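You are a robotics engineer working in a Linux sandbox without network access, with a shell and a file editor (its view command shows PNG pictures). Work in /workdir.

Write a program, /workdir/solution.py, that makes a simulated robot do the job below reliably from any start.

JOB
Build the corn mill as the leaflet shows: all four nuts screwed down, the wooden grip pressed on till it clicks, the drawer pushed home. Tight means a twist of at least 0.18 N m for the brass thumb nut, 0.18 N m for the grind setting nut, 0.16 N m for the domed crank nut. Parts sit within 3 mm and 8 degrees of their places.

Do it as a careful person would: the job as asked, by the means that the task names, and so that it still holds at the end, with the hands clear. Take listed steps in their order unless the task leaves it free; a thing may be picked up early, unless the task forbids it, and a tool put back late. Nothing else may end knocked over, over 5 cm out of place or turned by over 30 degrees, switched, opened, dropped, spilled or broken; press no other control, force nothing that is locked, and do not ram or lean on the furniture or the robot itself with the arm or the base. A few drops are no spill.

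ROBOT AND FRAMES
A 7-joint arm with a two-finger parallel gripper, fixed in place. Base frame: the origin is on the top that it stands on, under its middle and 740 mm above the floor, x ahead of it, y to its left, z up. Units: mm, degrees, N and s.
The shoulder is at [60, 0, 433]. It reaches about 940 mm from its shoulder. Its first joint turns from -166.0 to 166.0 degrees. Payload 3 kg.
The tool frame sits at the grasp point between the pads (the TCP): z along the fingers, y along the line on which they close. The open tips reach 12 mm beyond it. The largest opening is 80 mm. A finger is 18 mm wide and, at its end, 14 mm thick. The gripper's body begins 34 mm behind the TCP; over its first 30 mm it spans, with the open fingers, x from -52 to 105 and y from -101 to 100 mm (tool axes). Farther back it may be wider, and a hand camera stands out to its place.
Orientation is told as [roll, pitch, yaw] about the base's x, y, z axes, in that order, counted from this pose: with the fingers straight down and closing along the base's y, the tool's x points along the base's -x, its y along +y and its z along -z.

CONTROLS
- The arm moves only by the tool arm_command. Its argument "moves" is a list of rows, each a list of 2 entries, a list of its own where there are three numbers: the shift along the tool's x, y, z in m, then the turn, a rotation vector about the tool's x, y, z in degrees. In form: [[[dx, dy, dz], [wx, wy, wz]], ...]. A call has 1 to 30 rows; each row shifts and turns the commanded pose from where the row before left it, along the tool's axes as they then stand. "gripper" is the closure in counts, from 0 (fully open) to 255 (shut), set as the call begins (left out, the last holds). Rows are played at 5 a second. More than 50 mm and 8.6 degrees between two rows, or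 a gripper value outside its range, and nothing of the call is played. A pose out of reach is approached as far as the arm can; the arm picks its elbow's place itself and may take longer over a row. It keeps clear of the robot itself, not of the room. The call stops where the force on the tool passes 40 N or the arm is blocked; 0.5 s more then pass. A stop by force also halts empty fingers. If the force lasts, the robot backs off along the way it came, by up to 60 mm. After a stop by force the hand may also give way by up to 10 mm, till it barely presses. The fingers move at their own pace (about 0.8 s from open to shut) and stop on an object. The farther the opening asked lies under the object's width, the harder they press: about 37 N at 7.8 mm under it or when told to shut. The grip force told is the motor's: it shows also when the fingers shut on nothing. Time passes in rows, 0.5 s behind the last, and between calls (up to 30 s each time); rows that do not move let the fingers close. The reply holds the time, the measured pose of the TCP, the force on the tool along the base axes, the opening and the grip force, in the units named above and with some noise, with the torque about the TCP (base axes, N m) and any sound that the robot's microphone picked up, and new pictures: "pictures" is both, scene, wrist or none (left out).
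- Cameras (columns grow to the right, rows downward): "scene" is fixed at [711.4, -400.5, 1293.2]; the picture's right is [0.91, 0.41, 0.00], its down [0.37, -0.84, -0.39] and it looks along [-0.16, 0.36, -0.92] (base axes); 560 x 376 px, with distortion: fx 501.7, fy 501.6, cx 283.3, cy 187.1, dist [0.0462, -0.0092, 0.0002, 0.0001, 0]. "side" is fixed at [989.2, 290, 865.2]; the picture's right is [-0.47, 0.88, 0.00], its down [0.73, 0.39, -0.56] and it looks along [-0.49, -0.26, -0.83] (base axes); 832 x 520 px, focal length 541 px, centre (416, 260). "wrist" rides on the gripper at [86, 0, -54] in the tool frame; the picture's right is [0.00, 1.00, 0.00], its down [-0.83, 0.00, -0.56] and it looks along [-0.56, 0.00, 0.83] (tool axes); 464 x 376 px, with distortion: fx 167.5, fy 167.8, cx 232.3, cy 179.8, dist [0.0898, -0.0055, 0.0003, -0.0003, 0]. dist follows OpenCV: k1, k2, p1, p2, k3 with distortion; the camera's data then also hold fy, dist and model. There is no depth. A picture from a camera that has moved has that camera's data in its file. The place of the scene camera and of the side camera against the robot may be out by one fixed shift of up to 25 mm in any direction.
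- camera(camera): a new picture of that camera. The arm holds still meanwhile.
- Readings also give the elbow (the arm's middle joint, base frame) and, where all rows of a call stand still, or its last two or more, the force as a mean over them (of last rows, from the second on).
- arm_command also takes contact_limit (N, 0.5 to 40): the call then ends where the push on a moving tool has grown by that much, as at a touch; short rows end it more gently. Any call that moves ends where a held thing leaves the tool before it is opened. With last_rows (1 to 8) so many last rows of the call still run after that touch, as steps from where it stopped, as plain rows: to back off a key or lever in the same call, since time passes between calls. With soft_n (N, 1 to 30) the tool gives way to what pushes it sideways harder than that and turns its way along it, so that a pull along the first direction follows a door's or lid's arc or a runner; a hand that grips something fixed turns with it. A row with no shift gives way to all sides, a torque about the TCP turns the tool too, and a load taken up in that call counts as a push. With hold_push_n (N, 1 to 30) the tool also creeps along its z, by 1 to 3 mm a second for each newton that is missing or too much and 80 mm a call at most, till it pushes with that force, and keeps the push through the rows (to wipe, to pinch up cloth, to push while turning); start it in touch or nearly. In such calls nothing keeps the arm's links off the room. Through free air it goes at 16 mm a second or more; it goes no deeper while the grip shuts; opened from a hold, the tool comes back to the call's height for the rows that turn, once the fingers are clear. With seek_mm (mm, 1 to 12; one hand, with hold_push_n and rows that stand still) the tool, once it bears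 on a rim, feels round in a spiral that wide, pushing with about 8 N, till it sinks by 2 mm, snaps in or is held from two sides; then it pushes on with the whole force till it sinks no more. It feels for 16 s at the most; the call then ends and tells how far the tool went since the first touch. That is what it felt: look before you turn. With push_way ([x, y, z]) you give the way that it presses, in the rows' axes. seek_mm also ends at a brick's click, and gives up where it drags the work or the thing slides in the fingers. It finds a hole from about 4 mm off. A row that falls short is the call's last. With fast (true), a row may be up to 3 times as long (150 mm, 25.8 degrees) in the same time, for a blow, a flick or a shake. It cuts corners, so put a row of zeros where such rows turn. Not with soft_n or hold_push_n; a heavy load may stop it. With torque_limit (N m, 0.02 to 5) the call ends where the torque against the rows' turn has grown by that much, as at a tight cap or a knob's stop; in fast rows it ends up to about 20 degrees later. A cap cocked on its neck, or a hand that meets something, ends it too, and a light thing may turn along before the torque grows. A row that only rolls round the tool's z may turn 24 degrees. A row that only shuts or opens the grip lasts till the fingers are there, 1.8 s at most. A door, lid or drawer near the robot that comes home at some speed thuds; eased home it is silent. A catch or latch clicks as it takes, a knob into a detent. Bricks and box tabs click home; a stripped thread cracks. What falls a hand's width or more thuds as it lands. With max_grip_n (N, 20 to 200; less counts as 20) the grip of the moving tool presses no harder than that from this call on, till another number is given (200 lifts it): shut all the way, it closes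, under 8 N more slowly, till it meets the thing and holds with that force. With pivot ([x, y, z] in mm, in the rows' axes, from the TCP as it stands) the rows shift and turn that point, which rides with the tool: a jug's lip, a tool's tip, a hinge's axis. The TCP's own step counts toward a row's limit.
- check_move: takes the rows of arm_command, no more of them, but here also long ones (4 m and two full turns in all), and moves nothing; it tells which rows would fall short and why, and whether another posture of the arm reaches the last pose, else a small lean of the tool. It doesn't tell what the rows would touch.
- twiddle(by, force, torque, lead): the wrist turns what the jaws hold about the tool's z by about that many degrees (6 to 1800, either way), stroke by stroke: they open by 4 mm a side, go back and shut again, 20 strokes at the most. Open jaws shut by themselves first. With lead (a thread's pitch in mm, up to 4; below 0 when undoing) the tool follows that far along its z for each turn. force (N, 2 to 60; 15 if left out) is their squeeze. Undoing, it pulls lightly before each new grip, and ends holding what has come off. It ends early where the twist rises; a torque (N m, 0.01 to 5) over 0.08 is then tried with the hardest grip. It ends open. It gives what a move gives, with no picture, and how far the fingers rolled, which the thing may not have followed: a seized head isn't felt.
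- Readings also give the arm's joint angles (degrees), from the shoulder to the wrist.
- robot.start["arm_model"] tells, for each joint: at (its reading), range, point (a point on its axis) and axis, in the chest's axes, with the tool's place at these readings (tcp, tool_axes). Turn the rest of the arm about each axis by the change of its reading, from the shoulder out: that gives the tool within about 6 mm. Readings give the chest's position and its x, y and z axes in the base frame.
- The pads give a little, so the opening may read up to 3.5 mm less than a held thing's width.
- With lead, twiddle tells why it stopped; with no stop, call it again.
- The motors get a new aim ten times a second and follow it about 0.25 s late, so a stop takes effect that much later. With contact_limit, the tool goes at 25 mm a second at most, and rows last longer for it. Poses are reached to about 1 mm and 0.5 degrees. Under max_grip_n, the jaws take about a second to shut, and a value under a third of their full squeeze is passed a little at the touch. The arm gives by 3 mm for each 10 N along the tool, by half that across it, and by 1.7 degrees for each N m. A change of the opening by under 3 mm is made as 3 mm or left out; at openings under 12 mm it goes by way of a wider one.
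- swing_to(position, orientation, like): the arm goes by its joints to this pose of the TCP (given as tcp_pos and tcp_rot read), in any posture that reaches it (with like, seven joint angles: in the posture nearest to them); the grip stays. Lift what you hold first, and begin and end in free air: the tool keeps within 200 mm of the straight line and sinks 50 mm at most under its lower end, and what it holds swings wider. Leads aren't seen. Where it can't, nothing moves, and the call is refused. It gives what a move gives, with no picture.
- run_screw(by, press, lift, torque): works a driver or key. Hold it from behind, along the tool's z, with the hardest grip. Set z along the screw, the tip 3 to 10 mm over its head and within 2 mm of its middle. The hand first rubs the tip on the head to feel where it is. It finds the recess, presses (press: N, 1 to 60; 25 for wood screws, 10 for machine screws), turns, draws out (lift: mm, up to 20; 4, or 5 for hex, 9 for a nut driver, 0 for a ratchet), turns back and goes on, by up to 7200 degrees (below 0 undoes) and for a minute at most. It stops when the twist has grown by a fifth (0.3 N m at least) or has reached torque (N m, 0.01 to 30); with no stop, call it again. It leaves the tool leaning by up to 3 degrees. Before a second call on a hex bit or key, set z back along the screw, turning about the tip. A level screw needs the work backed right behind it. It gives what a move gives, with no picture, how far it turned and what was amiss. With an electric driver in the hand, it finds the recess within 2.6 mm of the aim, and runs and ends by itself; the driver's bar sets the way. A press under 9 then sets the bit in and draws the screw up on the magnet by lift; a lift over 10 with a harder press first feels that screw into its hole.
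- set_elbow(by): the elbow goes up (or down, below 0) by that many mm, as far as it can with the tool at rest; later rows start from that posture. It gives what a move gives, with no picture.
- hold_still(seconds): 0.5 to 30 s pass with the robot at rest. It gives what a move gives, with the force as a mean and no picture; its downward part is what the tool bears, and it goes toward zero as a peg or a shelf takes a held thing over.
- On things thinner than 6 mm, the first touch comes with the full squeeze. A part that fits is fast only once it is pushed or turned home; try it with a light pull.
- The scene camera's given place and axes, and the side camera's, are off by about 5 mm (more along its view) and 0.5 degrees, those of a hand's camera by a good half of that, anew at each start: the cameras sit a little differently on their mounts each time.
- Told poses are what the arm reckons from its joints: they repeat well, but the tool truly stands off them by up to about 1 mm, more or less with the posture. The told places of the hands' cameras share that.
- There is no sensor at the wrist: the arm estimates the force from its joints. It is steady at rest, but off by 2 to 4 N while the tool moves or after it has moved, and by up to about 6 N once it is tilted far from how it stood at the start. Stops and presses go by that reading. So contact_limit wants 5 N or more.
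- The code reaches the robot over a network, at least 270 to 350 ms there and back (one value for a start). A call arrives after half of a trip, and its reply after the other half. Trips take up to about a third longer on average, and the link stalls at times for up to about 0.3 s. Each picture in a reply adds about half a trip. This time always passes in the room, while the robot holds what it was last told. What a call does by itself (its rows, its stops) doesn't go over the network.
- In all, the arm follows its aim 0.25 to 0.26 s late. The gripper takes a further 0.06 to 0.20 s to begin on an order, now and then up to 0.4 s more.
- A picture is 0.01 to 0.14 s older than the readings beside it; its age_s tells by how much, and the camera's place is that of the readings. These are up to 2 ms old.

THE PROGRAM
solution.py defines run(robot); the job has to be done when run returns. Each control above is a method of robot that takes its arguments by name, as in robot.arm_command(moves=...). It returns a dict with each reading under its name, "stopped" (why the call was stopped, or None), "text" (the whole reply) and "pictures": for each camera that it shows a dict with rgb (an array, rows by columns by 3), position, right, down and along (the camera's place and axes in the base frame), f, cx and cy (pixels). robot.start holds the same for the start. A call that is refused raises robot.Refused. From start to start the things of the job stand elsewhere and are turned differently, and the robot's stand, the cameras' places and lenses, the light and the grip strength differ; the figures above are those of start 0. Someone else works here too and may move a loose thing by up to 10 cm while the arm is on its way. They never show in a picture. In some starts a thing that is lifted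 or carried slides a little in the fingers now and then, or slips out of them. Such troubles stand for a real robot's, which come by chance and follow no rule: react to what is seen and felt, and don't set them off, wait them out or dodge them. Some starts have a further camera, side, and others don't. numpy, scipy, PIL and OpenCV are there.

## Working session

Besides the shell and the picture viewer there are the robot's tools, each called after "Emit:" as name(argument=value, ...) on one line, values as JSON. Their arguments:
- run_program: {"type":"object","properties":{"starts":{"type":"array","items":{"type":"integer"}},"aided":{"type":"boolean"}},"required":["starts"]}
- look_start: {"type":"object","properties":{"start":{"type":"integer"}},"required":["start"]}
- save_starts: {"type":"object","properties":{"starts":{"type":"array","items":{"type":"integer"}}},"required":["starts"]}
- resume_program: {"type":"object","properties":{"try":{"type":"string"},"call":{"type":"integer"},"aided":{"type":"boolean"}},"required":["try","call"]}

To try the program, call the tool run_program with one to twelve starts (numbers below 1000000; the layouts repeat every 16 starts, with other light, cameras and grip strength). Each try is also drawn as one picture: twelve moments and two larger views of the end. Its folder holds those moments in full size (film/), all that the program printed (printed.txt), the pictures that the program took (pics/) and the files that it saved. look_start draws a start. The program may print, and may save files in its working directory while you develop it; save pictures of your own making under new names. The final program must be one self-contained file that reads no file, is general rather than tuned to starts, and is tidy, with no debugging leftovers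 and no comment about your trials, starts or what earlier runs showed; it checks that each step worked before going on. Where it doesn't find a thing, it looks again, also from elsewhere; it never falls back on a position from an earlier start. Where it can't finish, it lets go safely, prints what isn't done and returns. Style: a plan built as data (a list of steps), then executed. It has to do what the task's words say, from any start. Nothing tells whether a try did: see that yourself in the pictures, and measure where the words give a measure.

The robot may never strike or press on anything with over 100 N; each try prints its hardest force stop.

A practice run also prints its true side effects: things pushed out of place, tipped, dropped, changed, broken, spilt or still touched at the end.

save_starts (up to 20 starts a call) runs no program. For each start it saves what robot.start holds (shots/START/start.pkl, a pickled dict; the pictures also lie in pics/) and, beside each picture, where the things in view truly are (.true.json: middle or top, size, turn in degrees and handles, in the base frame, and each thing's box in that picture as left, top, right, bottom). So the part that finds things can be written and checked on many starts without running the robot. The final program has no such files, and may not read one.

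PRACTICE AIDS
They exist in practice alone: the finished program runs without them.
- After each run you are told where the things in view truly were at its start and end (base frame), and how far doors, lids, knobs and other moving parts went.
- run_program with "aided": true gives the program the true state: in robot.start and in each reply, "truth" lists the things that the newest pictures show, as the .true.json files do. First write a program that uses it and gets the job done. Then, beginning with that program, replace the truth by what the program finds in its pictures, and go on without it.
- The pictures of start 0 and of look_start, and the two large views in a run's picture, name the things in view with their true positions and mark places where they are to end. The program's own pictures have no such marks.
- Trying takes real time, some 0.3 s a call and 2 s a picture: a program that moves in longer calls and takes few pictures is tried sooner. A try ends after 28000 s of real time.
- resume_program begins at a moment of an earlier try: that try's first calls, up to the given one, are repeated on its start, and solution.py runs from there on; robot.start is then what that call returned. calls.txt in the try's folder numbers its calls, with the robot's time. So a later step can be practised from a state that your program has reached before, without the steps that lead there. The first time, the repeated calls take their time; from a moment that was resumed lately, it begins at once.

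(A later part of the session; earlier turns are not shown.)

Emit:
run_program(starts=[400,401,402,403,404,405,406,407,408,409,410,411])

```text
start 400: the program ran to its end; ended at 1256 s after 537 calls; force stops 0; side effects: none; picture: runs/024_start400/film.png
truly, at the start (base frame, mm): corn mill body middle [528.0, -86.0, 96.0], turned -165.0 degrees; meal drawer middle [835.0, 38.0, 31.0], turned -177.0 degrees; burr spring middle [332.0, -8.0, 16.0], turned -176.0 degrees; ring burr middle [709.0, 55.0, 20.0], turned -177.0 degrees; cone burr middle [341.0, -122.0, 35.0], turned -176.0 degrees; mill hopper middle [787.0, -96.0, 35.0], turned -177.0 degrees; mill crank middle [254.0, 51.0, 32.0], turned -176.0 degrees; brass thumb nut middle [262.0, -13.0, 16.0], turned -176.0 degrees; brass thumb nut middle [193.0, -19.0, 16.0], turned -176.0 degrees; grind setting nut middle [271.0, -118.0, 16.0], turned -176.0 degrees; domed crank nut middle [713.0, -15.0, 19.0], turned -177.0 degrees; wooden crank grip middle [201.0, -123.0, 27.0], turned -176.0 degrees; mill crank board middle [265.0, -48.0, 9.0], turned -176.0 degrees
truly, at the end (base frame, mm): corn mill body middle [528.0, -85.0, 96.0], turned -165.0 degrees; meal drawer middle [524.0, -69.0, 35.0], turned -165.0 degrees; burr spring middle [529.0, -90.0, 88.0], turned -157.0 degrees; ring burr middle [529.0, -90.0, 92.0], turned 134.0 degrees; cone burr middle [529.0, -90.0, 123.0], turned -161.0 degrees; mill hopper middle [530.0, -89.0, 125.0], turned -165.0 degrees; mill crank middle [543.0, -139.0, 182.0], turned -75.0 degrees; brass thumb nut middle [449.0, -111.0, 117.0], turned -172.0 degrees; brass thumb nut middle [610.0, -68.0, 117.0], turned 129.0 degrees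; grind setting nut middle [529.0, -90.0, 157.0], turned -151.0 degrees; domed crank nut middle [529.0, -90.0, 189.0], turned 132.0 degrees; wooden crank grip middle [557.0, -191.0, 197.0], turned 79.0 degrees; corn mill leaflet middle [580.0, -315.0, 133.0], turned 180.0 degrees; mill hopper board middle [784.0, -26.0, 7.0], turned -177.0 degrees

start 401: the program ran to its end; ended at 1098 s after 483 calls; force stops 0; side effects: none; picture: runs/024_start401/film.png
truly, at the start (base frame, mm): corn mill body middle [603.0, -89.0, 96.0], turned -169.0 degrees; meal drawer middle [919.0, 17.0, 31.0], turned -180.0 degrees; burr spring middle [415.0, 3.0, 16.0], turned -179.0 degrees; ring burr middle [794.0, 40.0, 20.0], turned -180.0 degrees; cone burr middle [418.0, -112.0, 35.0], turned -179.0 degrees; mill hopper middle [864.0, -115.0, 35.0], turned -180.0 degrees; mill crank middle [340.0, 66.0, 32.0], turned -179.0 degrees; brass thumb nut middle [345.0, 2.0, 16.0], turned -179.0 degrees; brass thumb nut middle [275.0, 0.0, 16.0], turned -179.0 degrees; grind setting nut middle [348.0, -103.0, 16.0], turned -179.0 degrees; domed crank nut middle [794.0, -30.0, 19.0], turned -180.0 degrees; wooden crank grip middle [278.0, -105.0, 27.0], turned -179.0 degrees; mill crank board middle [346.0, -33.0, 9.0], turned -179.0 degrees
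truly, at the end (base frame, mm): corn mill body middle [603.0, -90.0, 96.0], turned -170.0 degrees; meal drawer middle [600.0, -74.0, 35.0], turned -170.0 degrees; burr spring middle [605.0, -94.0, 88.0], turned -162.0 degrees; ring burr middle [604.0, -94.0, 92.0], turned -170.0 degrees; cone burr middle [604.0, -94.0, 123.0], turned -169.0 degrees; mill hopper middle [605.0, -94.0, 125.0], turned -170.0 degrees; mill crank middle [614.0, -145.0, 182.0], turned -79.0 degrees; brass thumb nut middle [522.0, -109.0, 117.0], turned -179.0 degrees; brass thumb nut middle [686.0, -79.0, 117.0], turned -152.0 degrees; grind setting nut middle [604.0, -94.0, 157.0], turned 169.0 degrees; domed crank nut middle [604.0, -94.0, 189.0], turned 120.0 degrees; wooden crank grip middle [623.0, -197.0, 197.0], turned -139.0 degrees; corn mill leaflet middle [567.0, -315.0, 133.0], turned -178.0 degrees; mill hopper board middle [864.0, -45.0, 7.0], turned -180.0 degrees

start 402: the program ran to its end; ended at 1276 s after 557 calls; force stops 0; side effects: none; picture: runs/024_start402/film.png
truly, at the start (base frame, mm): corn mill body middle [223.0, -488.0, 96.0], turned 138.0 degrees; meal drawer middle [539.0, -621.0, 31.0], turned 141.0 degrees; burr spring middle [191.0, -274.0, 16.0], turned 133.0 degrees; ring burr middle [457.0, -524.0, 20.0], turned 141.0 degrees; cone burr middle [107.0, -352.0, 35.0], turned 133.0 degrees; mill hopper middle [413.0, -689.0, 35.0], turned 141.0 degrees; mill crank middle [188.0, -175.0, 32.0], turned 133.0 degrees; brass thumb nut middle [143.0, -222.0, 16.0], turned 133.0 degrees; brass thumb nut middle [95.0, -171.0, 16.0], turned 133.0 degrees; grind setting nut middle [66.0, -294.0, 16.0], turned 133.0 degrees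; domed crank nut middle [412.0, -579.0, 19.0], turned 141.0 degrees; wooden crank grip middle [19.0, -243.0, 27.0], turned 133.0 degrees; corn mill leaflet middle [88.0, -655.0, 133.0], turned 133.0 degrees
truly, at the end (base frame, mm): corn mill body middle [223.0, -488.0, 96.0], turned 139.0 degrees; meal drawer middle [234.0, -476.0, 35.0], turned 139.0 degrees; burr spring middle [220.0, -492.0, 88.0], turned 114.0 degrees; ring burr middle [219.0, -492.0, 92.0], turned 139.0 degrees; cone burr middle [220.0, -491.0, 123.0], turned 121.0 degrees; mill hopper middle [220.0, -493.0, 125.0], turned 139.0 degrees; mill crank middle [186.0, -530.0, 182.0], turned -131.0 degrees; brass thumb nut middle [158.0, -437.0, 117.0], turned 108.0 degrees; brass thumb nut middle [282.0, -547.0, 117.0], turned -135.0 degrees; grind setting nut middle [220.0, -492.0, 157.0], turned 155.0 degrees; domed crank nut middle [220.0, -492.0, 189.0], turned 57.0 degrees; wooden crank grip middle [151.0, -570.0, 197.0], turned 151.0 degrees; corn mill leaflet middle [88.0, -655.0, 133.0], turned 133.0 degrees
put the ring burr in its socket: the ring burr slipped out
set the grind nut on the spindle: the grind nut slipped out

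start 403: the program ran to its end; ended at 1365 s after 578 calls; force stops 0; side effects: none; picture: runs/024_start403/film.png
truly, at the start (base frame, mm): corn mill body middle [211.0, -475.0, 96.0], turned 132.0 degrees; meal drawer middle [547.0, -658.0, 31.0], turned 119.0 degrees; burr spring middle [196.0, -267.0, 16.0], turned 134.0 degrees; ring burr middle [507.0, -537.0, 20.0], turned 119.0 degrees; cone burr middle [113.0, -347.0, 35.0], turned 134.0 degrees; mill hopper middle [405.0, -674.0, 35.0], turned 119.0 degrees; mill crank middle [193.0, -169.0, 32.0], turned 134.0 degrees; brass thumb nut middle [148.0, -217.0, 16.0], turned 134.0 degrees; brass thumb nut middle [100.0, -166.0, 16.0], turned 134.0 degrees; grind setting nut middle [72.0, -289.0, 16.0], turned 134.0 degrees; domed crank nut middle [446.0, -571.0, 19.0], turned 119.0 degrees; wooden crank grip middle [23.0, -238.0, 27.0], turned 134.0 degrees; corn mill leaflet middle [103.0, -660.0, 133.0], turned 135.0 degrees; mill crank board middle [122.0, -241.0, 9.0], turned 134.0 degrees
truly, at the end (base frame, mm): corn mill body middle [214.0, -475.0, 96.0], turned 133.0 degrees; meal drawer middle [226.0, -464.0, 35.0], turned 133.0 degrees; burr spring middle [209.0, -478.0, 88.0], turned 119.0 degrees; ring burr middle [210.0, -478.0, 92.0], turned 74.0 degrees; cone burr middle [209.0, -478.0, 123.0], turned 148.0 degrees; mill hopper middle [211.0, -478.0, 125.0], turned 133.0 degrees; mill crank middle [173.0, -514.0, 182.0], turned -137.0 degrees; brass thumb nut middle [153.0, -418.0, 117.0], turned 101.0 degrees; brass thumb nut middle [267.0, -539.0, 117.0], turned -131.0 degrees; grind setting nut middle [210.0, -478.0, 157.0], turned 161.0 degrees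; domed crank nut middle [210.0, -478.0, 189.0], turned 65.0 degrees; wooden crank grip middle [134.0, -550.0, 197.0], turned 175.0 degrees; corn mill leaflet middle [103.0, -660.0, 133.0], turned 135.0 degrees
put the spring on the spindle: the spring is no longer where it was
set the second thumb nut on its stud: the thumb nut slipped out

start 404: the program ran to its end; ended at 1314 s after 543 calls; force stops 0; side effects: none; picture: runs/024_start404/film.png
truly, at the start (base frame, mm): corn mill body middle [575.0, -123.0, 96.0], turned -175.0 degrees; meal drawer middle [895.0, -41.0, 31.0], turned 177.0 degrees; burr spring middle [389.0, -36.0, 16.0], turned 178.0 degrees; ring burr middle [772.0, -10.0, 20.0], turned 177.0 degrees; cone burr middle [386.0, -150.0, 35.0], turned 178.0 degrees; mill hopper middle [833.0, -169.0, 35.0], turned 177.0 degrees; mill crank middle [318.0, 32.0, 32.0], turned 178.0 degrees; brass thumb nut middle [319.0, -33.0, 16.0], turned 178.0 degrees; brass thumb nut middle [249.0, -31.0, 16.0], turned 178.0 degrees; grind setting nut middle [316.0, -138.0, 16.0], turned 178.0 degrees; domed crank nut middle [768.0, -80.0, 19.0], turned 177.0 degrees; wooden crank grip middle [246.0, -136.0, 27.0], turned 178.0 degrees; mill crank board middle [318.0, -68.0, 9.0], turned 178.0 degrees
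truly, at the end (base frame, mm): corn mill body middle [575.0, -123.0, 96.0], turned -175.0 degrees; meal drawer middle [575.0, -106.0, 35.0], turned -175.0 degrees; burr spring middle [576.0, -127.0, 88.0], turned -170.0 degrees; ring burr middle [576.0, -127.0, 92.0], turned -175.0 degrees; cone burr middle [575.0, -127.0, 123.0], turned 179.0 degrees; mill hopper middle [576.0, -127.0, 125.0], turned -175.0 degrees; mill crank middle [580.0, -178.0, 182.0], turned -85.0 degrees; brass thumb nut middle [493.0, -135.0, 117.0], turned 167.0 degrees; brass thumb nut middle [658.0, -120.0, 117.0], turned 154.0 degrees; grind setting nut middle [576.0, -128.0, 157.0], turned 175.0 degrees; domed crank nut middle [576.0, -128.0, 189.0], turned 110.0 degrees; wooden crank grip middle [585.0, -232.0, 197.0], turned -147.0 degrees; corn mill leaflet middle [615.0, -380.0, 133.0], turned -179.0 degrees; mill hopper board middle [837.0, -99.0, 7.0], turned 177.0 degrees
set the second thumb nut on its stud: the thumb nut slipped out
set the grind nut on the spindle: the grind nut is no longer where it was

start 405: the program ran to its end; ended at 1165 s after 489 calls; force stops 0; side effects: none; picture: runs/024_start405/film.png
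truly, at the start (base frame, mm): corn mill body middle [574.0, -125.0, 96.0], turned -177.0 degrees; meal drawer middle [907.0, 13.0, 31.0], turned -177.0 degrees; burr spring middle [412.0, -17.0, 16.0], turned 180.0 degrees; ring burr middle [781.0, 30.0, 20.0], turned -177.0 degrees; cone burr middle [412.0, -132.0, 35.0], turned 180.0 degrees; mill hopper middle [859.0, -121.0, 35.0], turned -177.0 degrees; mill crank middle [339.0, 49.0, 32.0], turned 180.0 degrees; brass thumb nut middle [342.0, -16.0, 16.0], turned 180.0 degrees; brass thumb nut middle [272.0, -16.0, 16.0], turned 180.0 degrees; grind setting nut middle [342.0, -121.0, 16.0], turned 180.0 degrees; domed crank nut middle [785.0, -40.0, 19.0], turned -177.0 degrees; wooden crank grip middle [272.0, -121.0, 27.0], turned 180.0 degrees; corn mill leaflet middle [549.0, -349.0, 133.0], turned 180.0 degrees; green hose middle [119.0, -307.0, 12.0]; green hose plug middle [136.0, -169.0, 16.0], turned -75.0 degrees; red hose middle [40.0, -308.0, 12.0]
truly, at the end (base frame, mm): corn mill body middle [574.0, -124.0, 96.0], turned -176.0 degrees; meal drawer middle [573.0, -108.0, 35.0], turned -176.0 degrees; burr spring middle [576.0, -129.0, 88.0], turned -142.0 degrees; ring burr middle [575.0, -129.0, 92.0], turned 124.0 degrees; cone burr middle [574.0, -129.0, 123.0], turned 177.0 degrees; mill hopper middle [575.0, -129.0, 125.0], turned -176.0 degrees; mill crank middle [578.0, -180.0, 182.0], turned -87.0 degrees; brass thumb nut middle [492.0, -135.0, 117.0], turned 172.0 degrees; brass thumb nut middle [657.0, -123.0, 117.0], turned -162.0 degrees; grind setting nut middle [575.0, -129.0, 157.0], turned 160.0 degrees; domed crank nut middle [575.0, -129.0, 189.0], turned 149.0 degrees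; wooden crank grip middle [581.0, -233.0, 197.0], turned -148.0 degrees; corn mill leaflet middle [549.0, -349.0, 133.0], turned 180.0 degrees

start 406: the program ran to its end; ended at 1108 s after 467 calls; force stops 0; side effects: none; picture: runs/024_start406/film.png
truly, at the start (base frame, mm): corn mill body middle [583.0, -113.0, 96.0], turned -174.0 degrees; meal drawer middle [896.0, 13.0, 31.0], turned -180.0 degrees; burr spring middle [397.0, -17.0, 16.0], turned -180.0 degrees; ring burr middle [771.0, 36.0, 20.0], turned -180.0 degrees; cone burr middle [397.0, -132.0, 35.0], turned -180.0 degrees; mill hopper middle [842.0, -119.0, 35.0], turned -180.0 degrees; mill crank middle [323.0, 48.0, 32.0], turned -180.0 degrees; brass thumb nut middle [327.0, -17.0, 16.0], turned -180.0 degrees; brass thumb nut middle [257.0, -18.0, 16.0], turned -180.0 degrees; grind setting nut middle [327.0, -122.0, 16.0], turned -180.0 degrees; domed crank nut middle [772.0, -34.0, 19.0], turned -180.0 degrees; wooden crank grip middle [257.0, -123.0, 27.0], turned -180.0 degrees; corn mill leaflet middle [544.0, -363.0, 133.0], turned -176.0 degrees; mill crank board middle [327.0, -52.0, 9.0], turned -180.0 degrees
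truly, at the end (base frame, mm): corn mill body middle [584.0, -111.0, 96.0], turned -174.0 degrees; meal drawer middle [582.0, -95.0, 35.0], turned -174.0 degrees; burr spring middle [584.0, -117.0, 88.0], turned -165.0 degrees; ring burr middle [585.0, -117.0, 92.0], turned 126.0 degrees; cone burr middle [585.0, -117.0, 123.0], turned 179.0 degrees; mill hopper middle [585.0, -116.0, 125.0], turned -174.0 degrees; mill crank middle [590.0, -167.0, 182.0], turned -84.0 degrees; brass thumb nut middle [502.0, -125.0, 117.0], turned 172.0 degrees; brass thumb nut middle [667.0, -108.0, 117.0], turned -157.0 degrees; grind setting nut middle [585.0, -116.0, 157.0], turned 163.0 degrees; domed crank nut middle [585.0, -116.0, 189.0], turned 116.0 degrees; wooden crank grip middle [595.0, -221.0, 197.0], turned -144.0 degrees; corn mill leaflet middle [544.0, -363.0, 133.0], turned -176.0 degrees

start 407: the program ran to its end; ended at 2212 s after 898 calls; force stops 0; side effects: none; picture: runs/024_start407/film.png
truly, at the start (base frame, mm): corn mill body middle [589.0, -146.0, 96.0], turned -178.0 degrees; meal drawer middle [918.0, -19.0, 31.0], turned 176.0 degrees; burr spring middle [412.0, -26.0, 16.0], turned 179.0 degrees; ring burr middle [795.0, 13.0, 20.0], turned 176.0 degrees; cone burr middle [410.0, -140.0, 35.0], turned 179.0 degrees; mill hopper middle [854.0, -146.0, 35.0], turned 176.0 degrees; mill crank middle [340.0, 41.0, 32.0], turned 179.0 degrees; brass thumb nut middle [342.0, -24.0, 16.0], turned 179.0 degrees; brass thumb nut middle [272.0, -22.0, 16.0], turned 179.0 degrees; grind setting nut middle [340.0, -129.0, 16.0], turned 179.0 degrees; domed crank nut middle [790.0, -57.0, 19.0], turned 176.0 degrees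; wooden crank grip middle [270.0, -127.0, 27.0], turned 179.0 degrees; mill crank board middle [342.0, -59.0, 9.0], turned 179.0 degrees
truly, at the end (base frame, mm): corn mill body middle [629.0, -161.0, 96.0], turned -161.0 degrees; meal drawer middle [625.0, -146.0, 35.0], turned -161.0 degrees; burr spring middle [631.0, -167.0, 88.0], turned -152.0 degrees; ring burr middle [632.0, -166.0, 92.0], turned 139.0 degrees; cone burr middle [631.0, -166.0, 123.0], turned -165.0 degrees; mill hopper middle [631.0, -166.0, 125.0], turned -161.0 degrees; mill crank middle [651.0, -214.0, 182.0], turned -68.0 degrees; brass thumb nut middle [553.0, -193.0, 117.0], turned -173.0 degrees; brass thumb nut middle [710.0, -139.0, 117.0], turned -151.0 degrees; grind setting nut middle [631.0, -166.0, 157.0], turned 177.0 degrees; domed crank nut middle [631.0, -166.0, 189.0], turned 141.0 degrees; wooden crank grip middle [671.0, -264.0, 197.0], turned -164.0 degrees; corn mill leaflet middle [631.0, -376.0, 133.0], turned -178.0 degrees; mill hopper board middle [877.0, -65.0, 7.0], turned 179.0 degrees; mill crank board middle [342.0, -59.0, 9.0], turned 179.0 degrees
set the grip on the crank's pin: the wooden grip is no longer where it was
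set the grip on the crank's pin: the wooden grip does not sit on its seat
press the grip on: the grip has not clicked
press the grip on: the grip has not clicked
press the grip on: the grip has not clicked
press the grip on: the grip has not clicked
press the grip on: the grip has not clicked
press the grip on: the grip has not clicked
press the grip on: the grip has not clicked
Not done: press the grip on

start 408: the program ran to its end; ended at 1315 s after 535 calls; force stops 0; side effects: none; picture: runs/024_start408/film.png
truly, at the start (base frame, mm): corn mill body middle [579.0, -91.0, 96.0], turned -179.0 degrees; meal drawer middle [885.0, 31.0, 31.0], turned -176.0 degrees; burr spring middle [397.0, -7.0, 16.0], turned -176.0 degrees; ring burr middle [759.0, 46.0, 20.0], turned -176.0 degrees; cone burr middle [404.0, -122.0, 35.0], turned -176.0 degrees; mill hopper middle [839.0, -104.0, 35.0], turned -176.0 degrees; mill crank middle [319.0, 53.0, 32.0], turned -176.0 degrees; brass thumb nut middle [327.0, -12.0, 16.0], turned -176.0 degrees; brass thumb nut middle [257.0, -16.0, 16.0], turned -176.0 degrees; grind setting nut middle [333.0, -116.0, 16.0], turned -176.0 degrees; domed crank nut middle [764.0, -24.0, 19.0], turned -176.0 degrees; wooden crank grip middle [264.0, -121.0, 27.0], turned -176.0 degrees
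truly, at the end (base frame, mm): corn mill body middle [538.0, -90.0, 96.0], turned -179.0 degrees; meal drawer middle [537.0, -74.0, 35.0], turned -179.0 degrees; burr spring middle [538.0, -95.0, 88.0], turned 33.0 degrees; ring burr middle [538.0, -96.0, 92.0], turned 121.0 degrees; cone burr middle [537.0, -96.0, 123.0], turned -115.0 degrees; mill hopper middle [539.0, -96.0, 125.0], turned -179.0 degrees; mill crank middle [539.0, -147.0, 182.0], turned -89.0 degrees; brass thumb nut middle [455.0, -97.0, 117.0], turned 166.0 degrees; brass thumb nut middle [621.0, -94.0, 117.0], turned 17.0 degrees; grind setting nut middle [538.0, -95.0, 157.0], turned 161.0 degrees; domed crank nut middle [538.0, -95.0, 189.0], turned 122.0 degrees; wooden crank grip middle [540.0, -200.0, 197.0], turned -148.0 degrees; corn mill leaflet middle [562.0, -343.0, 133.0], turned -178.0 degrees; mill crank board middle [324.0, -46.0, 9.0], turned -178.0 degrees
slide the drawer in: the drawer did not go in
set the domed nut on the spindle: the domed nut is no longer where it was

start 409: the program ran to its end; ended at 1336 s after 559 calls; force stops 0; side effects: none; picture: runs/024_start409/film.png
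truly, at the start (base frame, mm): corn mill body middle [582.0, -116.0, 96.0], turned -171.0 degrees; meal drawer middle [910.0, -29.0, 31.0], turned 176.0 degrees; burr spring middle [411.0, -22.0, 16.0], turned 179.0 degrees; ring burr middle [787.0, 3.0, 20.0], turned 176.0 degrees; cone burr middle [410.0, -137.0, 35.0], turned 179.0 degrees; mill hopper middle [846.0, -157.0, 35.0], turned 176.0 degrees; mill crank middle [339.0, 44.0, 32.0], turned 179.0 degrees; brass thumb nut middle [341.0, -21.0, 16.0], turned 179.0 degrees; brass thumb nut middle [271.0, -20.0, 16.0], turned 179.0 degrees; grind setting nut middle [340.0, -126.0, 16.0], turned 179.0 degrees; domed crank nut middle [782.0, -67.0, 19.0], turned 176.0 degrees; wooden crank grip middle [270.0, -125.0, 27.0], turned 179.0 degrees; corn mill leaflet middle [556.0, -363.0, 133.0], turned 174.0 degrees; mill crank board middle [341.0, -56.0, 9.0], turned 179.0 degrees; green hose plug middle [131.0, -179.0, 16.0], turned -77.0 degrees; green hose middle [112.0, -317.0, 12.0]
truly, at the end (base frame, mm): corn mill body middle [583.0, -114.0, 96.0], turned -171.0 degrees; meal drawer middle [581.0, -98.0, 35.0], turned -171.0 degrees; burr spring middle [583.0, -119.0, 88.0], turned -140.0 degrees; ring burr middle [584.0, -119.0, 92.0], turned -171.0 degrees; cone burr middle [584.0, -120.0, 123.0], turned -176.0 degrees; mill hopper middle [585.0, -119.0, 125.0], turned -171.0 degrees; mill crank middle [592.0, -170.0, 182.0], turned -81.0 degrees; brass thumb nut middle [502.0, -133.0, 117.0], turned -110.0 degrees; brass thumb nut middle [666.0, -106.0, 117.0], turned -160.0 degrees; grind setting nut middle [584.0, -119.0, 157.0], turned 166.0 degrees; domed crank nut middle [584.0, -119.0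, 189.0], turned 118.0 degrees; wooden crank grip middle [600.0, -222.0, 197.0], turned -141.0 degrees; corn mill leaflet middle [556.0, -363.0, 133.0], turned 174.0 degrees; mill hopper board middle [851.0, -87.0, 7.0], turned 176.0 degrees
set the first thumb nut on its stud: the thumb nut did not come between the jaws
put the crank on the square: the crank slipped out

start 410: the program ran to its end; ended at 1153 s after 506 calls; force stops 0; side effects: none; picture: runs/024_start410/film.png
truly, at the start (base frame, mm): corn mill body middle [266.0, -453.0, 96.0], turned 119.0 degrees; meal drawer middle [580.0, -606.0, 31.0], turned 132.0 degrees; burr spring middle [201.0, -259.0, 16.0], turned 135.0 degrees; ring burr middle [514.0, -497.0, 20.0], turned 132.0 degrees; cone burr middle [120.0, -341.0, 35.0], turned 135.0 degrees; mill hopper middle [446.0, -653.0, 35.0], turned 132.0 degrees; mill crank middle [195.0, -161.0, 32.0], turned 135.0 degrees; brass thumb nut middle [151.0, -210.0, 16.0], turned 135.0 degrees; brass thumb nut middle [102.0, -160.0, 16.0], turned 135.0 degrees; grind setting nut middle [77.0, -284.0, 16.0], turned 135.0 degrees; domed crank nut middle [462.0, -544.0, 19.0], turned 132.0 degrees; wooden crank grip middle [28.0, -235.0, 27.0], turned 135.0 degrees; mill crank board middle [127.0, -235.0, 9.0], turned 135.0 degrees
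truly, at the end (base frame, mm): corn mill body middle [267.0, -452.0, 96.0], turned 120.0 degrees; meal drawer middle [282.0, -445.0, 35.0], turned 120.0 degrees; burr spring middle [263.0, -455.0, 88.0], turned 126.0 degrees; ring burr middle [263.0, -455.0, 92.0], turned 120.0 degrees; cone burr middle [263.0, -455.0, 123.0], turned 150.0 degrees; mill hopper middle [263.0, -455.0, 125.0], turned 120.0 degrees; mill crank middle [219.0, -480.0, 182.0], turned -150.0 degrees; brass thumb nut middle [222.0, -383.0, 117.0], turned 121.0 degrees; brass thumb nut middle [304.0, -526.0, 117.0], turned -149.0 degrees; grind setting nut middle [263.0, -455.0, 157.0], turned 179.0 degrees; domed crank nut middle [263.0, -455.0, 189.0], turned 68.0 degrees; wooden crank grip middle [172.0, -506.0, 197.0], turned 165.0 degrees; corn mill leaflet middle [130.0, -685.0, 133.0], turned 137.0 degrees; mill crank board middle [127.0, -235.0, 9.0], turned 135.0 degrees
put the hopper on its studs: the hopper slipped out

start 411: the program ran to its end; ended at 1396 s after 576 calls; force stops 0; side effects: none; picture: runs/024_start411/film.png
truly, at the start (base frame, mm): corn mill body middle [596.0, -126.0, 96.0], turned 177.0 degrees; meal drawer middle [902.0, -5.0, 31.0], turned -180.0 degrees; burr spring middle [402.0, -34.0, 16.0], turned -180.0 degrees; ring burr middle [777.0, 17.0, 20.0], turned -180.0 degrees; cone burr middle [402.0, -149.0, 35.0], turned -180.0 degrees; mill hopper middle [847.0, -137.0, 35.0], turned -180.0 degrees; mill crank middle [328.0, 31.0, 32.0], turned -180.0 degrees; brass thumb nut middle [332.0, -34.0, 16.0], turned -180.0 degrees; brass thumb nut middle [262.0, -35.0, 16.0], turned -180.0 degrees; grind setting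 nut middle [332.0, -139.0, 16.0], turned -180.0 degrees; domed crank nut middle [777.0, -53.0, 19.0], turned -180.0 degrees; wooden crank grip middle [262.0, -140.0, 27.0], turned -180.0 degrees; mill crank board middle [332.0, -69.0, 9.0], turned -180.0 degrees
truly, at the end (base frame, mm): corn mill body middle [596.0, -126.0, 96.0], turned 177.0 degrees; meal drawer middle [597.0, -110.0, 35.0], turned 177.0 degrees; burr spring middle [596.0, -132.0, 88.0], turned -174.0 degrees; ring burr middle [595.0, -131.0, 92.0], turned 116.0 degrees; cone burr middle [595.0, -132.0, 123.0], turned 173.0 degrees; mill hopper middle [595.0, -131.0, 125.0], turned 177.0 degrees; mill crank middle [592.0, -182.0, 182.0], turned -94.0 degrees; brass thumb nut middle [512.0, -126.0, 117.0], turned 159.0 degrees; brass thumb nut middle [678.0, -136.0, 117.0], turned -166.0 degrees; grind setting nut middle [595.0, -131.0, 157.0], turned 155.0 degrees; domed crank nut middle [595.0, -131.0, 189.0], turned 105.0 degrees; wooden crank grip middle [589.0, -236.0, 197.0], turned -126.0 degrees; corn mill leaflet middle [633.0, -379.0, 133.0], turned -172.0 degrees
slide the drawer in: the drawer slipped out
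set the grip on the crank's pin: the wooden grip slipped out
```

```bash
cd /workdir && ls && cat src/h_job.py
```

```text
dev
pics
runs
shots
solution.py
src
start0


# ---------------------------------------------------------------- handling parts

def easiest_first(options):
    return sorted(options, key=lambda option: option[0])


def spread_out(options, count=16):
    """The first options whose holds differ from each other by 10 degrees or more."""
    kept = []
    for option in options:
        if all(np.linalg.norm(untwist(inverse(other[1].tool) @ option[1].tool)[3:]) > 10 for other in kept):
            kept.append(option)
        if len(kept) == count:
            break
    return kept


class Job:
    """The robot at its work: takes parts, brings them to the mill and lets them go.

    A target is the pose at which a part is to be let go, in the mill's frame."""

    def __init__(self, robot):
        self.arm = Arm(robot)
        self.bench = Bench(self.arm)
        self.part = self.hold = self.held = self.source = None

    def on_mill(self, place):
        return self.bench.mill.place @ place

    def from_mill(self, place):
        return inverse(self.bench.mill.place) @ place

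    def tool_for(self, target):
        return self.on_mill(target) @ inverse(self.held)

    def held_place(self):
        return self.from_mill(self.arm.tool @ self.held)

    def is_holding(self):
        return self.part is not None and self.arm.opening > 0.5 * self.hold.width

    def fitted_at(self, step):
        parts = [part for part in self.bench.parts if part.kind is step.kind and part.fitted]
        return min(parts, key=lambda part: gap(part.place, self.on_mill(step.seat)))

    def ways_to_seat(self, part, step):
        """(cost, hold, target) options with room for the hand, both where the part lies and at its seat."""
        round_part, round_seat = (self.bench.cloud(place, part) for place in (part.place, self.on_mill(step.seat)))
        options, falls = [], {}
        for hold in HOLDS[part.kind]:
            grasp, ways = hold.grasp(part.place), []
            for turn in np.arange(0, 360, part.kind.period or 30) if can_enter(grasp, hold.opening, round_part) else ():
                seat = step.seat @ pose(yaw=turn)
                tool = self.on_mill(seat) @ hold.tool
                key = (tool.round(1) + 0.0).tobytes()
                if key not in falls:
                    falls[key] = way_out(tool, hold.opening, round_seat, UP)
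                if falls[key] <= step.fall:
                    cost = strain(grasp) + strain(tool) + step.fall_cost * falls[key]
                    ways.append((cost, hold, raised(seat, falls[key])))
            options += easiest_first(ways)[:2]
        return options

    def ways_to_bare_spot(self, part, holds):
        """(cost, hold, target) options that bring a part to a bare spot by one of the holds."""
        kind, points, options = part.kind, self.bench.cloud(part.place, part, reach=FAR), []
        fitting = ((cost, hold, slant) for cost, hold, slant in easiest_first(holds)
                   if can_enter(hold.grasp(part.place), hold.opening, points, hold.margin))
        for cost, hold, slant in spread_out(fitting):
            tools = sorted((spot @ pose(yaw=yaw) @ slant for spot in self.bench.spots for yaw in range(0, 360, 45)),
                           key=strain)
            free = (tool for tool in tools if kind.shape.way_out(tool @ inverse(hold.tool), points, UP, 8) == 0
                    and can_enter(tool, hold.opening, points))
            options += [(cost + strain(tool), hold, self.from_mill(tool @ inverse(hold.tool)))
                        for tool in islice(free, 3)]
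        return options

    def misses_like(self, grasp):
        return sum(gap(grasp, miss) < 15 and abs(grasp[:3, 1] @ miss[:3, 1]) > 0.8 for miss in self.bench.misses)

    def choose(self, part, options):
        """The hold and the target of the easiest option within the arm's reach, if need be with no room to spare."""
        arm, points, barred = self.arm, self.bench.cloud(part.place, part, reach=FAR), set()
        options = [(cost + 80 * self.misses_like(hold.grasp(part.place)), hold, target)
                   for cost, hold, target in options]
        for spare, (cost, hold, target) in product((14, 0), easiest_first(options)):
            grasp, end = hold.grasp(part.place), self.on_mill(target) @ hold.tool
            near, inwards = backed(grasp, STAND_OFF), pose(*-spare * unit(grasp[:2, 3]))
            lift = [grasp, raised(grasp, 18), raised(backed(grasp, STAND_OFF / 2), 9), near]
            way_in = route(arm.aim, near), [backed(grasp, -4), lift[1], *(inwards @ lift), near]
            if (hold, spare) in barred or not arm.reaches(*way_in):
                barred.add((hold, spare))
                continue
            if arm.reaches(*way_in, carry_path(near, end, hold.opening, part.kind, inverse(hold.tool), points), [end]):
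                note("hold", len(options), len(barred), round(cost), to_polar(grasp).round(), hold.cant, "to", to_polar(end).round(), show(target))
                return hold, target
        return None

    def take(self, part, hold):
        arm, bench = self.arm, self.bench
        part.views = part.views[:3 * part.stray]
        for go, way in ((arm.travel, STAND_OFF), (arm.go, 32)):
            go(backed(hold.grasp(part.place), way), gripper=closure(hold.opening))
            if not bench.sight(part):
                bench.misses += [hold.grasp(part.place)] * part.stray
                raise part.lose("is no longer where it was")
        if part.stray and not part.kind.period:
            _, place = bench.make_out(part)
            if abs(lean(place) - lean(part.place)) > 30:
                part.place, part.views = place, part.views[::-1]
                raise Trouble(f"the {part.kind.name} lies otherwise than it seemed to")
        grasp = hold.grasp(part.place)
        arm.line(grasp, 4, rest=1, contact_limit=8)
        is_round_it = np.linalg.norm(arm.tool[:3, 3] - grasp[:3, 3]) < (10 if part.stray else 4)
        if is_round_it:
            arm.jaws(0)
        if not is_round_it or abs(arm.opening - hold.width) > hold.give or arm.opening < 1:
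            arm.jaws(hold.opening)
            bench.misses.append(grasp)
            raise part.lose("did not come between the jaws")
        self.part, self.hold, arm.snapped = part, replace(hold, width=arm.opening), False
        self.held = inverse(arm.tool @ pose(roll=-hold.cant)) @ part.place
        self.held[1, 3] = inverse(hold.tool)[1, 3]
        self.source = self.held_place()
        note("held", arm.opening, change(inverse(hold.tool), self.held))
        is_free_above = way_out(grasp, hold.opening, bench.cloud(grasp, part), UP) < 5
        if is_free_above:
            arm.line(raised(arm.aim, 18), 6, rest=1)
        if not is_free_above or part.kind.foot(part.place) < CARRY_HEIGHT:
            arm.line(backed(grasp, STAND_OFF), 15, rest=1)

    def fetch(self, step):
        """Takes a part for the step, after standing it up where it lies badly; returns its target."""
        for _ in range(5):
            part = self.bench.loose(step.kind)
            self.arm.unwind()
            is_on_pin = gap(part.place, self.on_mill(step.seat)) < 12
            is_ready = lean(part.place) < (50 if part.kind.period >= 180 or is_on_pin else 8)
            choice = is_ready and self.choose(part, self.ways_to_seat(part, step))
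            if choice:
                self.take(part, choice[0])
                return choice[1]
            choice = part.kind in CORES and (self.choose(part, self.ways_to_bare_spot(part, tip_holds(part)))
                                             or self.choose(part, self.ways_to_bare_spot(part, rough_holds(part))))
            if not choice:
                break
            self.take(part, choice[0])
            self.set_down(choice[1])
        self.bench.misses.append(part.middle)
        raise part.lose("lies where the hand cannot get at it")

    def carry(self, target):
        """Brings the held part to just over the target."""
        arm, part = self.arm, self.part
        points = self.bench.cloud(part.place, part, reach=FAR)
        path = carry_path(arm.aim, self.tool_for(target), self.hold.opening, part.kind, self.held, points)
        probe(self, path)
        if self.is_holding() and not arm.follow(path + path[-1:]) and not arm.reply["stopped"]:
            arm.unwind(anyway=True)
            arm.travel(path[-1])
        arm.aim = arm.tool
        if gap(arm.tool, path[-1]) > 10:
            raise Trouble(f"the {part.kind.name} {'did not get there' if self.is_holding() else 'slipped out'}")

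    def sight_held(self):
        """Measures the mill, and how the part sits in the fingers, which it may have slid down in."""
        part, kind = self.part, self.part.kind
        part.place = self.arm.tool @ self.held
        view = self.bench.look()
        slack = kind.slack(2, 2, 3, 2) if kind.period >= 180 else kind.slack(0.3, 2, 0, 0.3)
        support, place = hunt_along([view], kind.shape, part.place, -UP, slack)
        note("in hand", round(support, 2), change(part.place, place), versus(part), versus(Part(part.kind, place)))
        if support > 0.35:
            part.place, self.held = place, inverse(self.arm.tool) @ place
        self.bench.sight_mill(view, turn=0)

    def align(self, target):
        """Brings the held part right over the target, at the height that the hand has."""
        self.sight_held()
        tool = self.tool_for(target)
        self.arm.move(line_path(self.arm.aim, raised(tool, self.arm.aim[2, 3] - tool[2, 3]), 4, 2))

    def lower(self, height):
        """Lowers the held part till it bears or has that height; tells whether it has."""
        if self.is_holding():
            self.arm.line(raised(self.arm.aim, min(height - self.held_place()[2, 3], 0)), 2, contact_limit=6)
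        note("lower", show(self.held_place()), versus(Part(self.part.kind, self.arm.tool @ self.held)))
        return self.held_place()[2, 3] < height + 3 or not self.is_holding()

    def let_go(self):
        arm, part, self.part = self.arm, self.part, None
        part.place, part.views = arm.tool @ self.held, []
        arm.jaws(self.hold.opening)
        arm.go(backed(arm.aim, STAND_OFF), tolerance=40)
        return part

    def set_down(self, target):
        """Sets the held part down, to be looked at and taken anew."""
        self.carry(target)
        tool = self.tool_for(target)
        self.arm.go(raised(tool, 20))
        self.arm.line(tool, 2, contact_limit=6)
        part = self.let_go()
        part.lost = part.stray = True

    def recover(self):
        """Frees the hand after trouble, and brings it up clear of everything."""
        arm = self.arm
        arm.follow([arm.aim] * 3)
        if self.is_holding():
            self.set_down(self.source)
        elif self.part is not None:
            part, self.part = self.part, None
            part.place, part.lost, part.stray = part.kind.upright(arm.tool @ self.held, BOARD), True, True
        elif arm.tool[2, 3] < CROSSING_HEIGHT - 40:
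            arm.line(backed(arm.aim, STAND_OFF), 5, contact_limit=15)
        arm.go(above(arm.aim), tolerance=FAR)
        arm.unwind()
        if self.bench.mill:
            self.bench.look_over(self.bench.mill.place)

    def withdraw(self):
        """Leaves the hand empty and well above the work; a part still in it is first lowered till it bears."""
        if self.is_holding():
            self.lower(0)
            self.let_go()
        self.arm.go(raised(above(self.arm.aim), 60), tolerance=FAR)

    def sits(self, part, seat, axis=UP, least=0.33):
        """Looks at a part on the mill, in doubt from more sides; tells whether it is all the way on its seat."""
        bench = self.bench
        part.place = self.on_mill(seat)
        views = [bench.look_over(part.place)]
        part.place = self.on_mill(seat)
        slack = np.r_[0.5 + 1.5 * np.abs(axis @ seat[:3, :3]), 1, 1, 1 if part.kind.period else 0]
        for needed in (0.45, least):
            support, place = hunt_along(views, part.kind.shape, part.place, bench.mill.place[:3, :3] @ axis, slack,
                                        bench.others(part))
            off = untwist(inverse(part.place) @ place)
            is_there = support > needed and agreement(views, part.kind.shape, place, bench.others(part)) > 0.08
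            note("seat", part.kind.name, round(support, 2), off.round(1), versus(part), round(agreement(views, part.kind.shape, place, bench.others(part)), 2))
            if is_there and np.linalg.norm(off[:3]) < 3 and np.linalg.norm(off[3:]) < 7:
                return True
            if len(views) == 1:
                views += bench.close_views(part)
        return False
```

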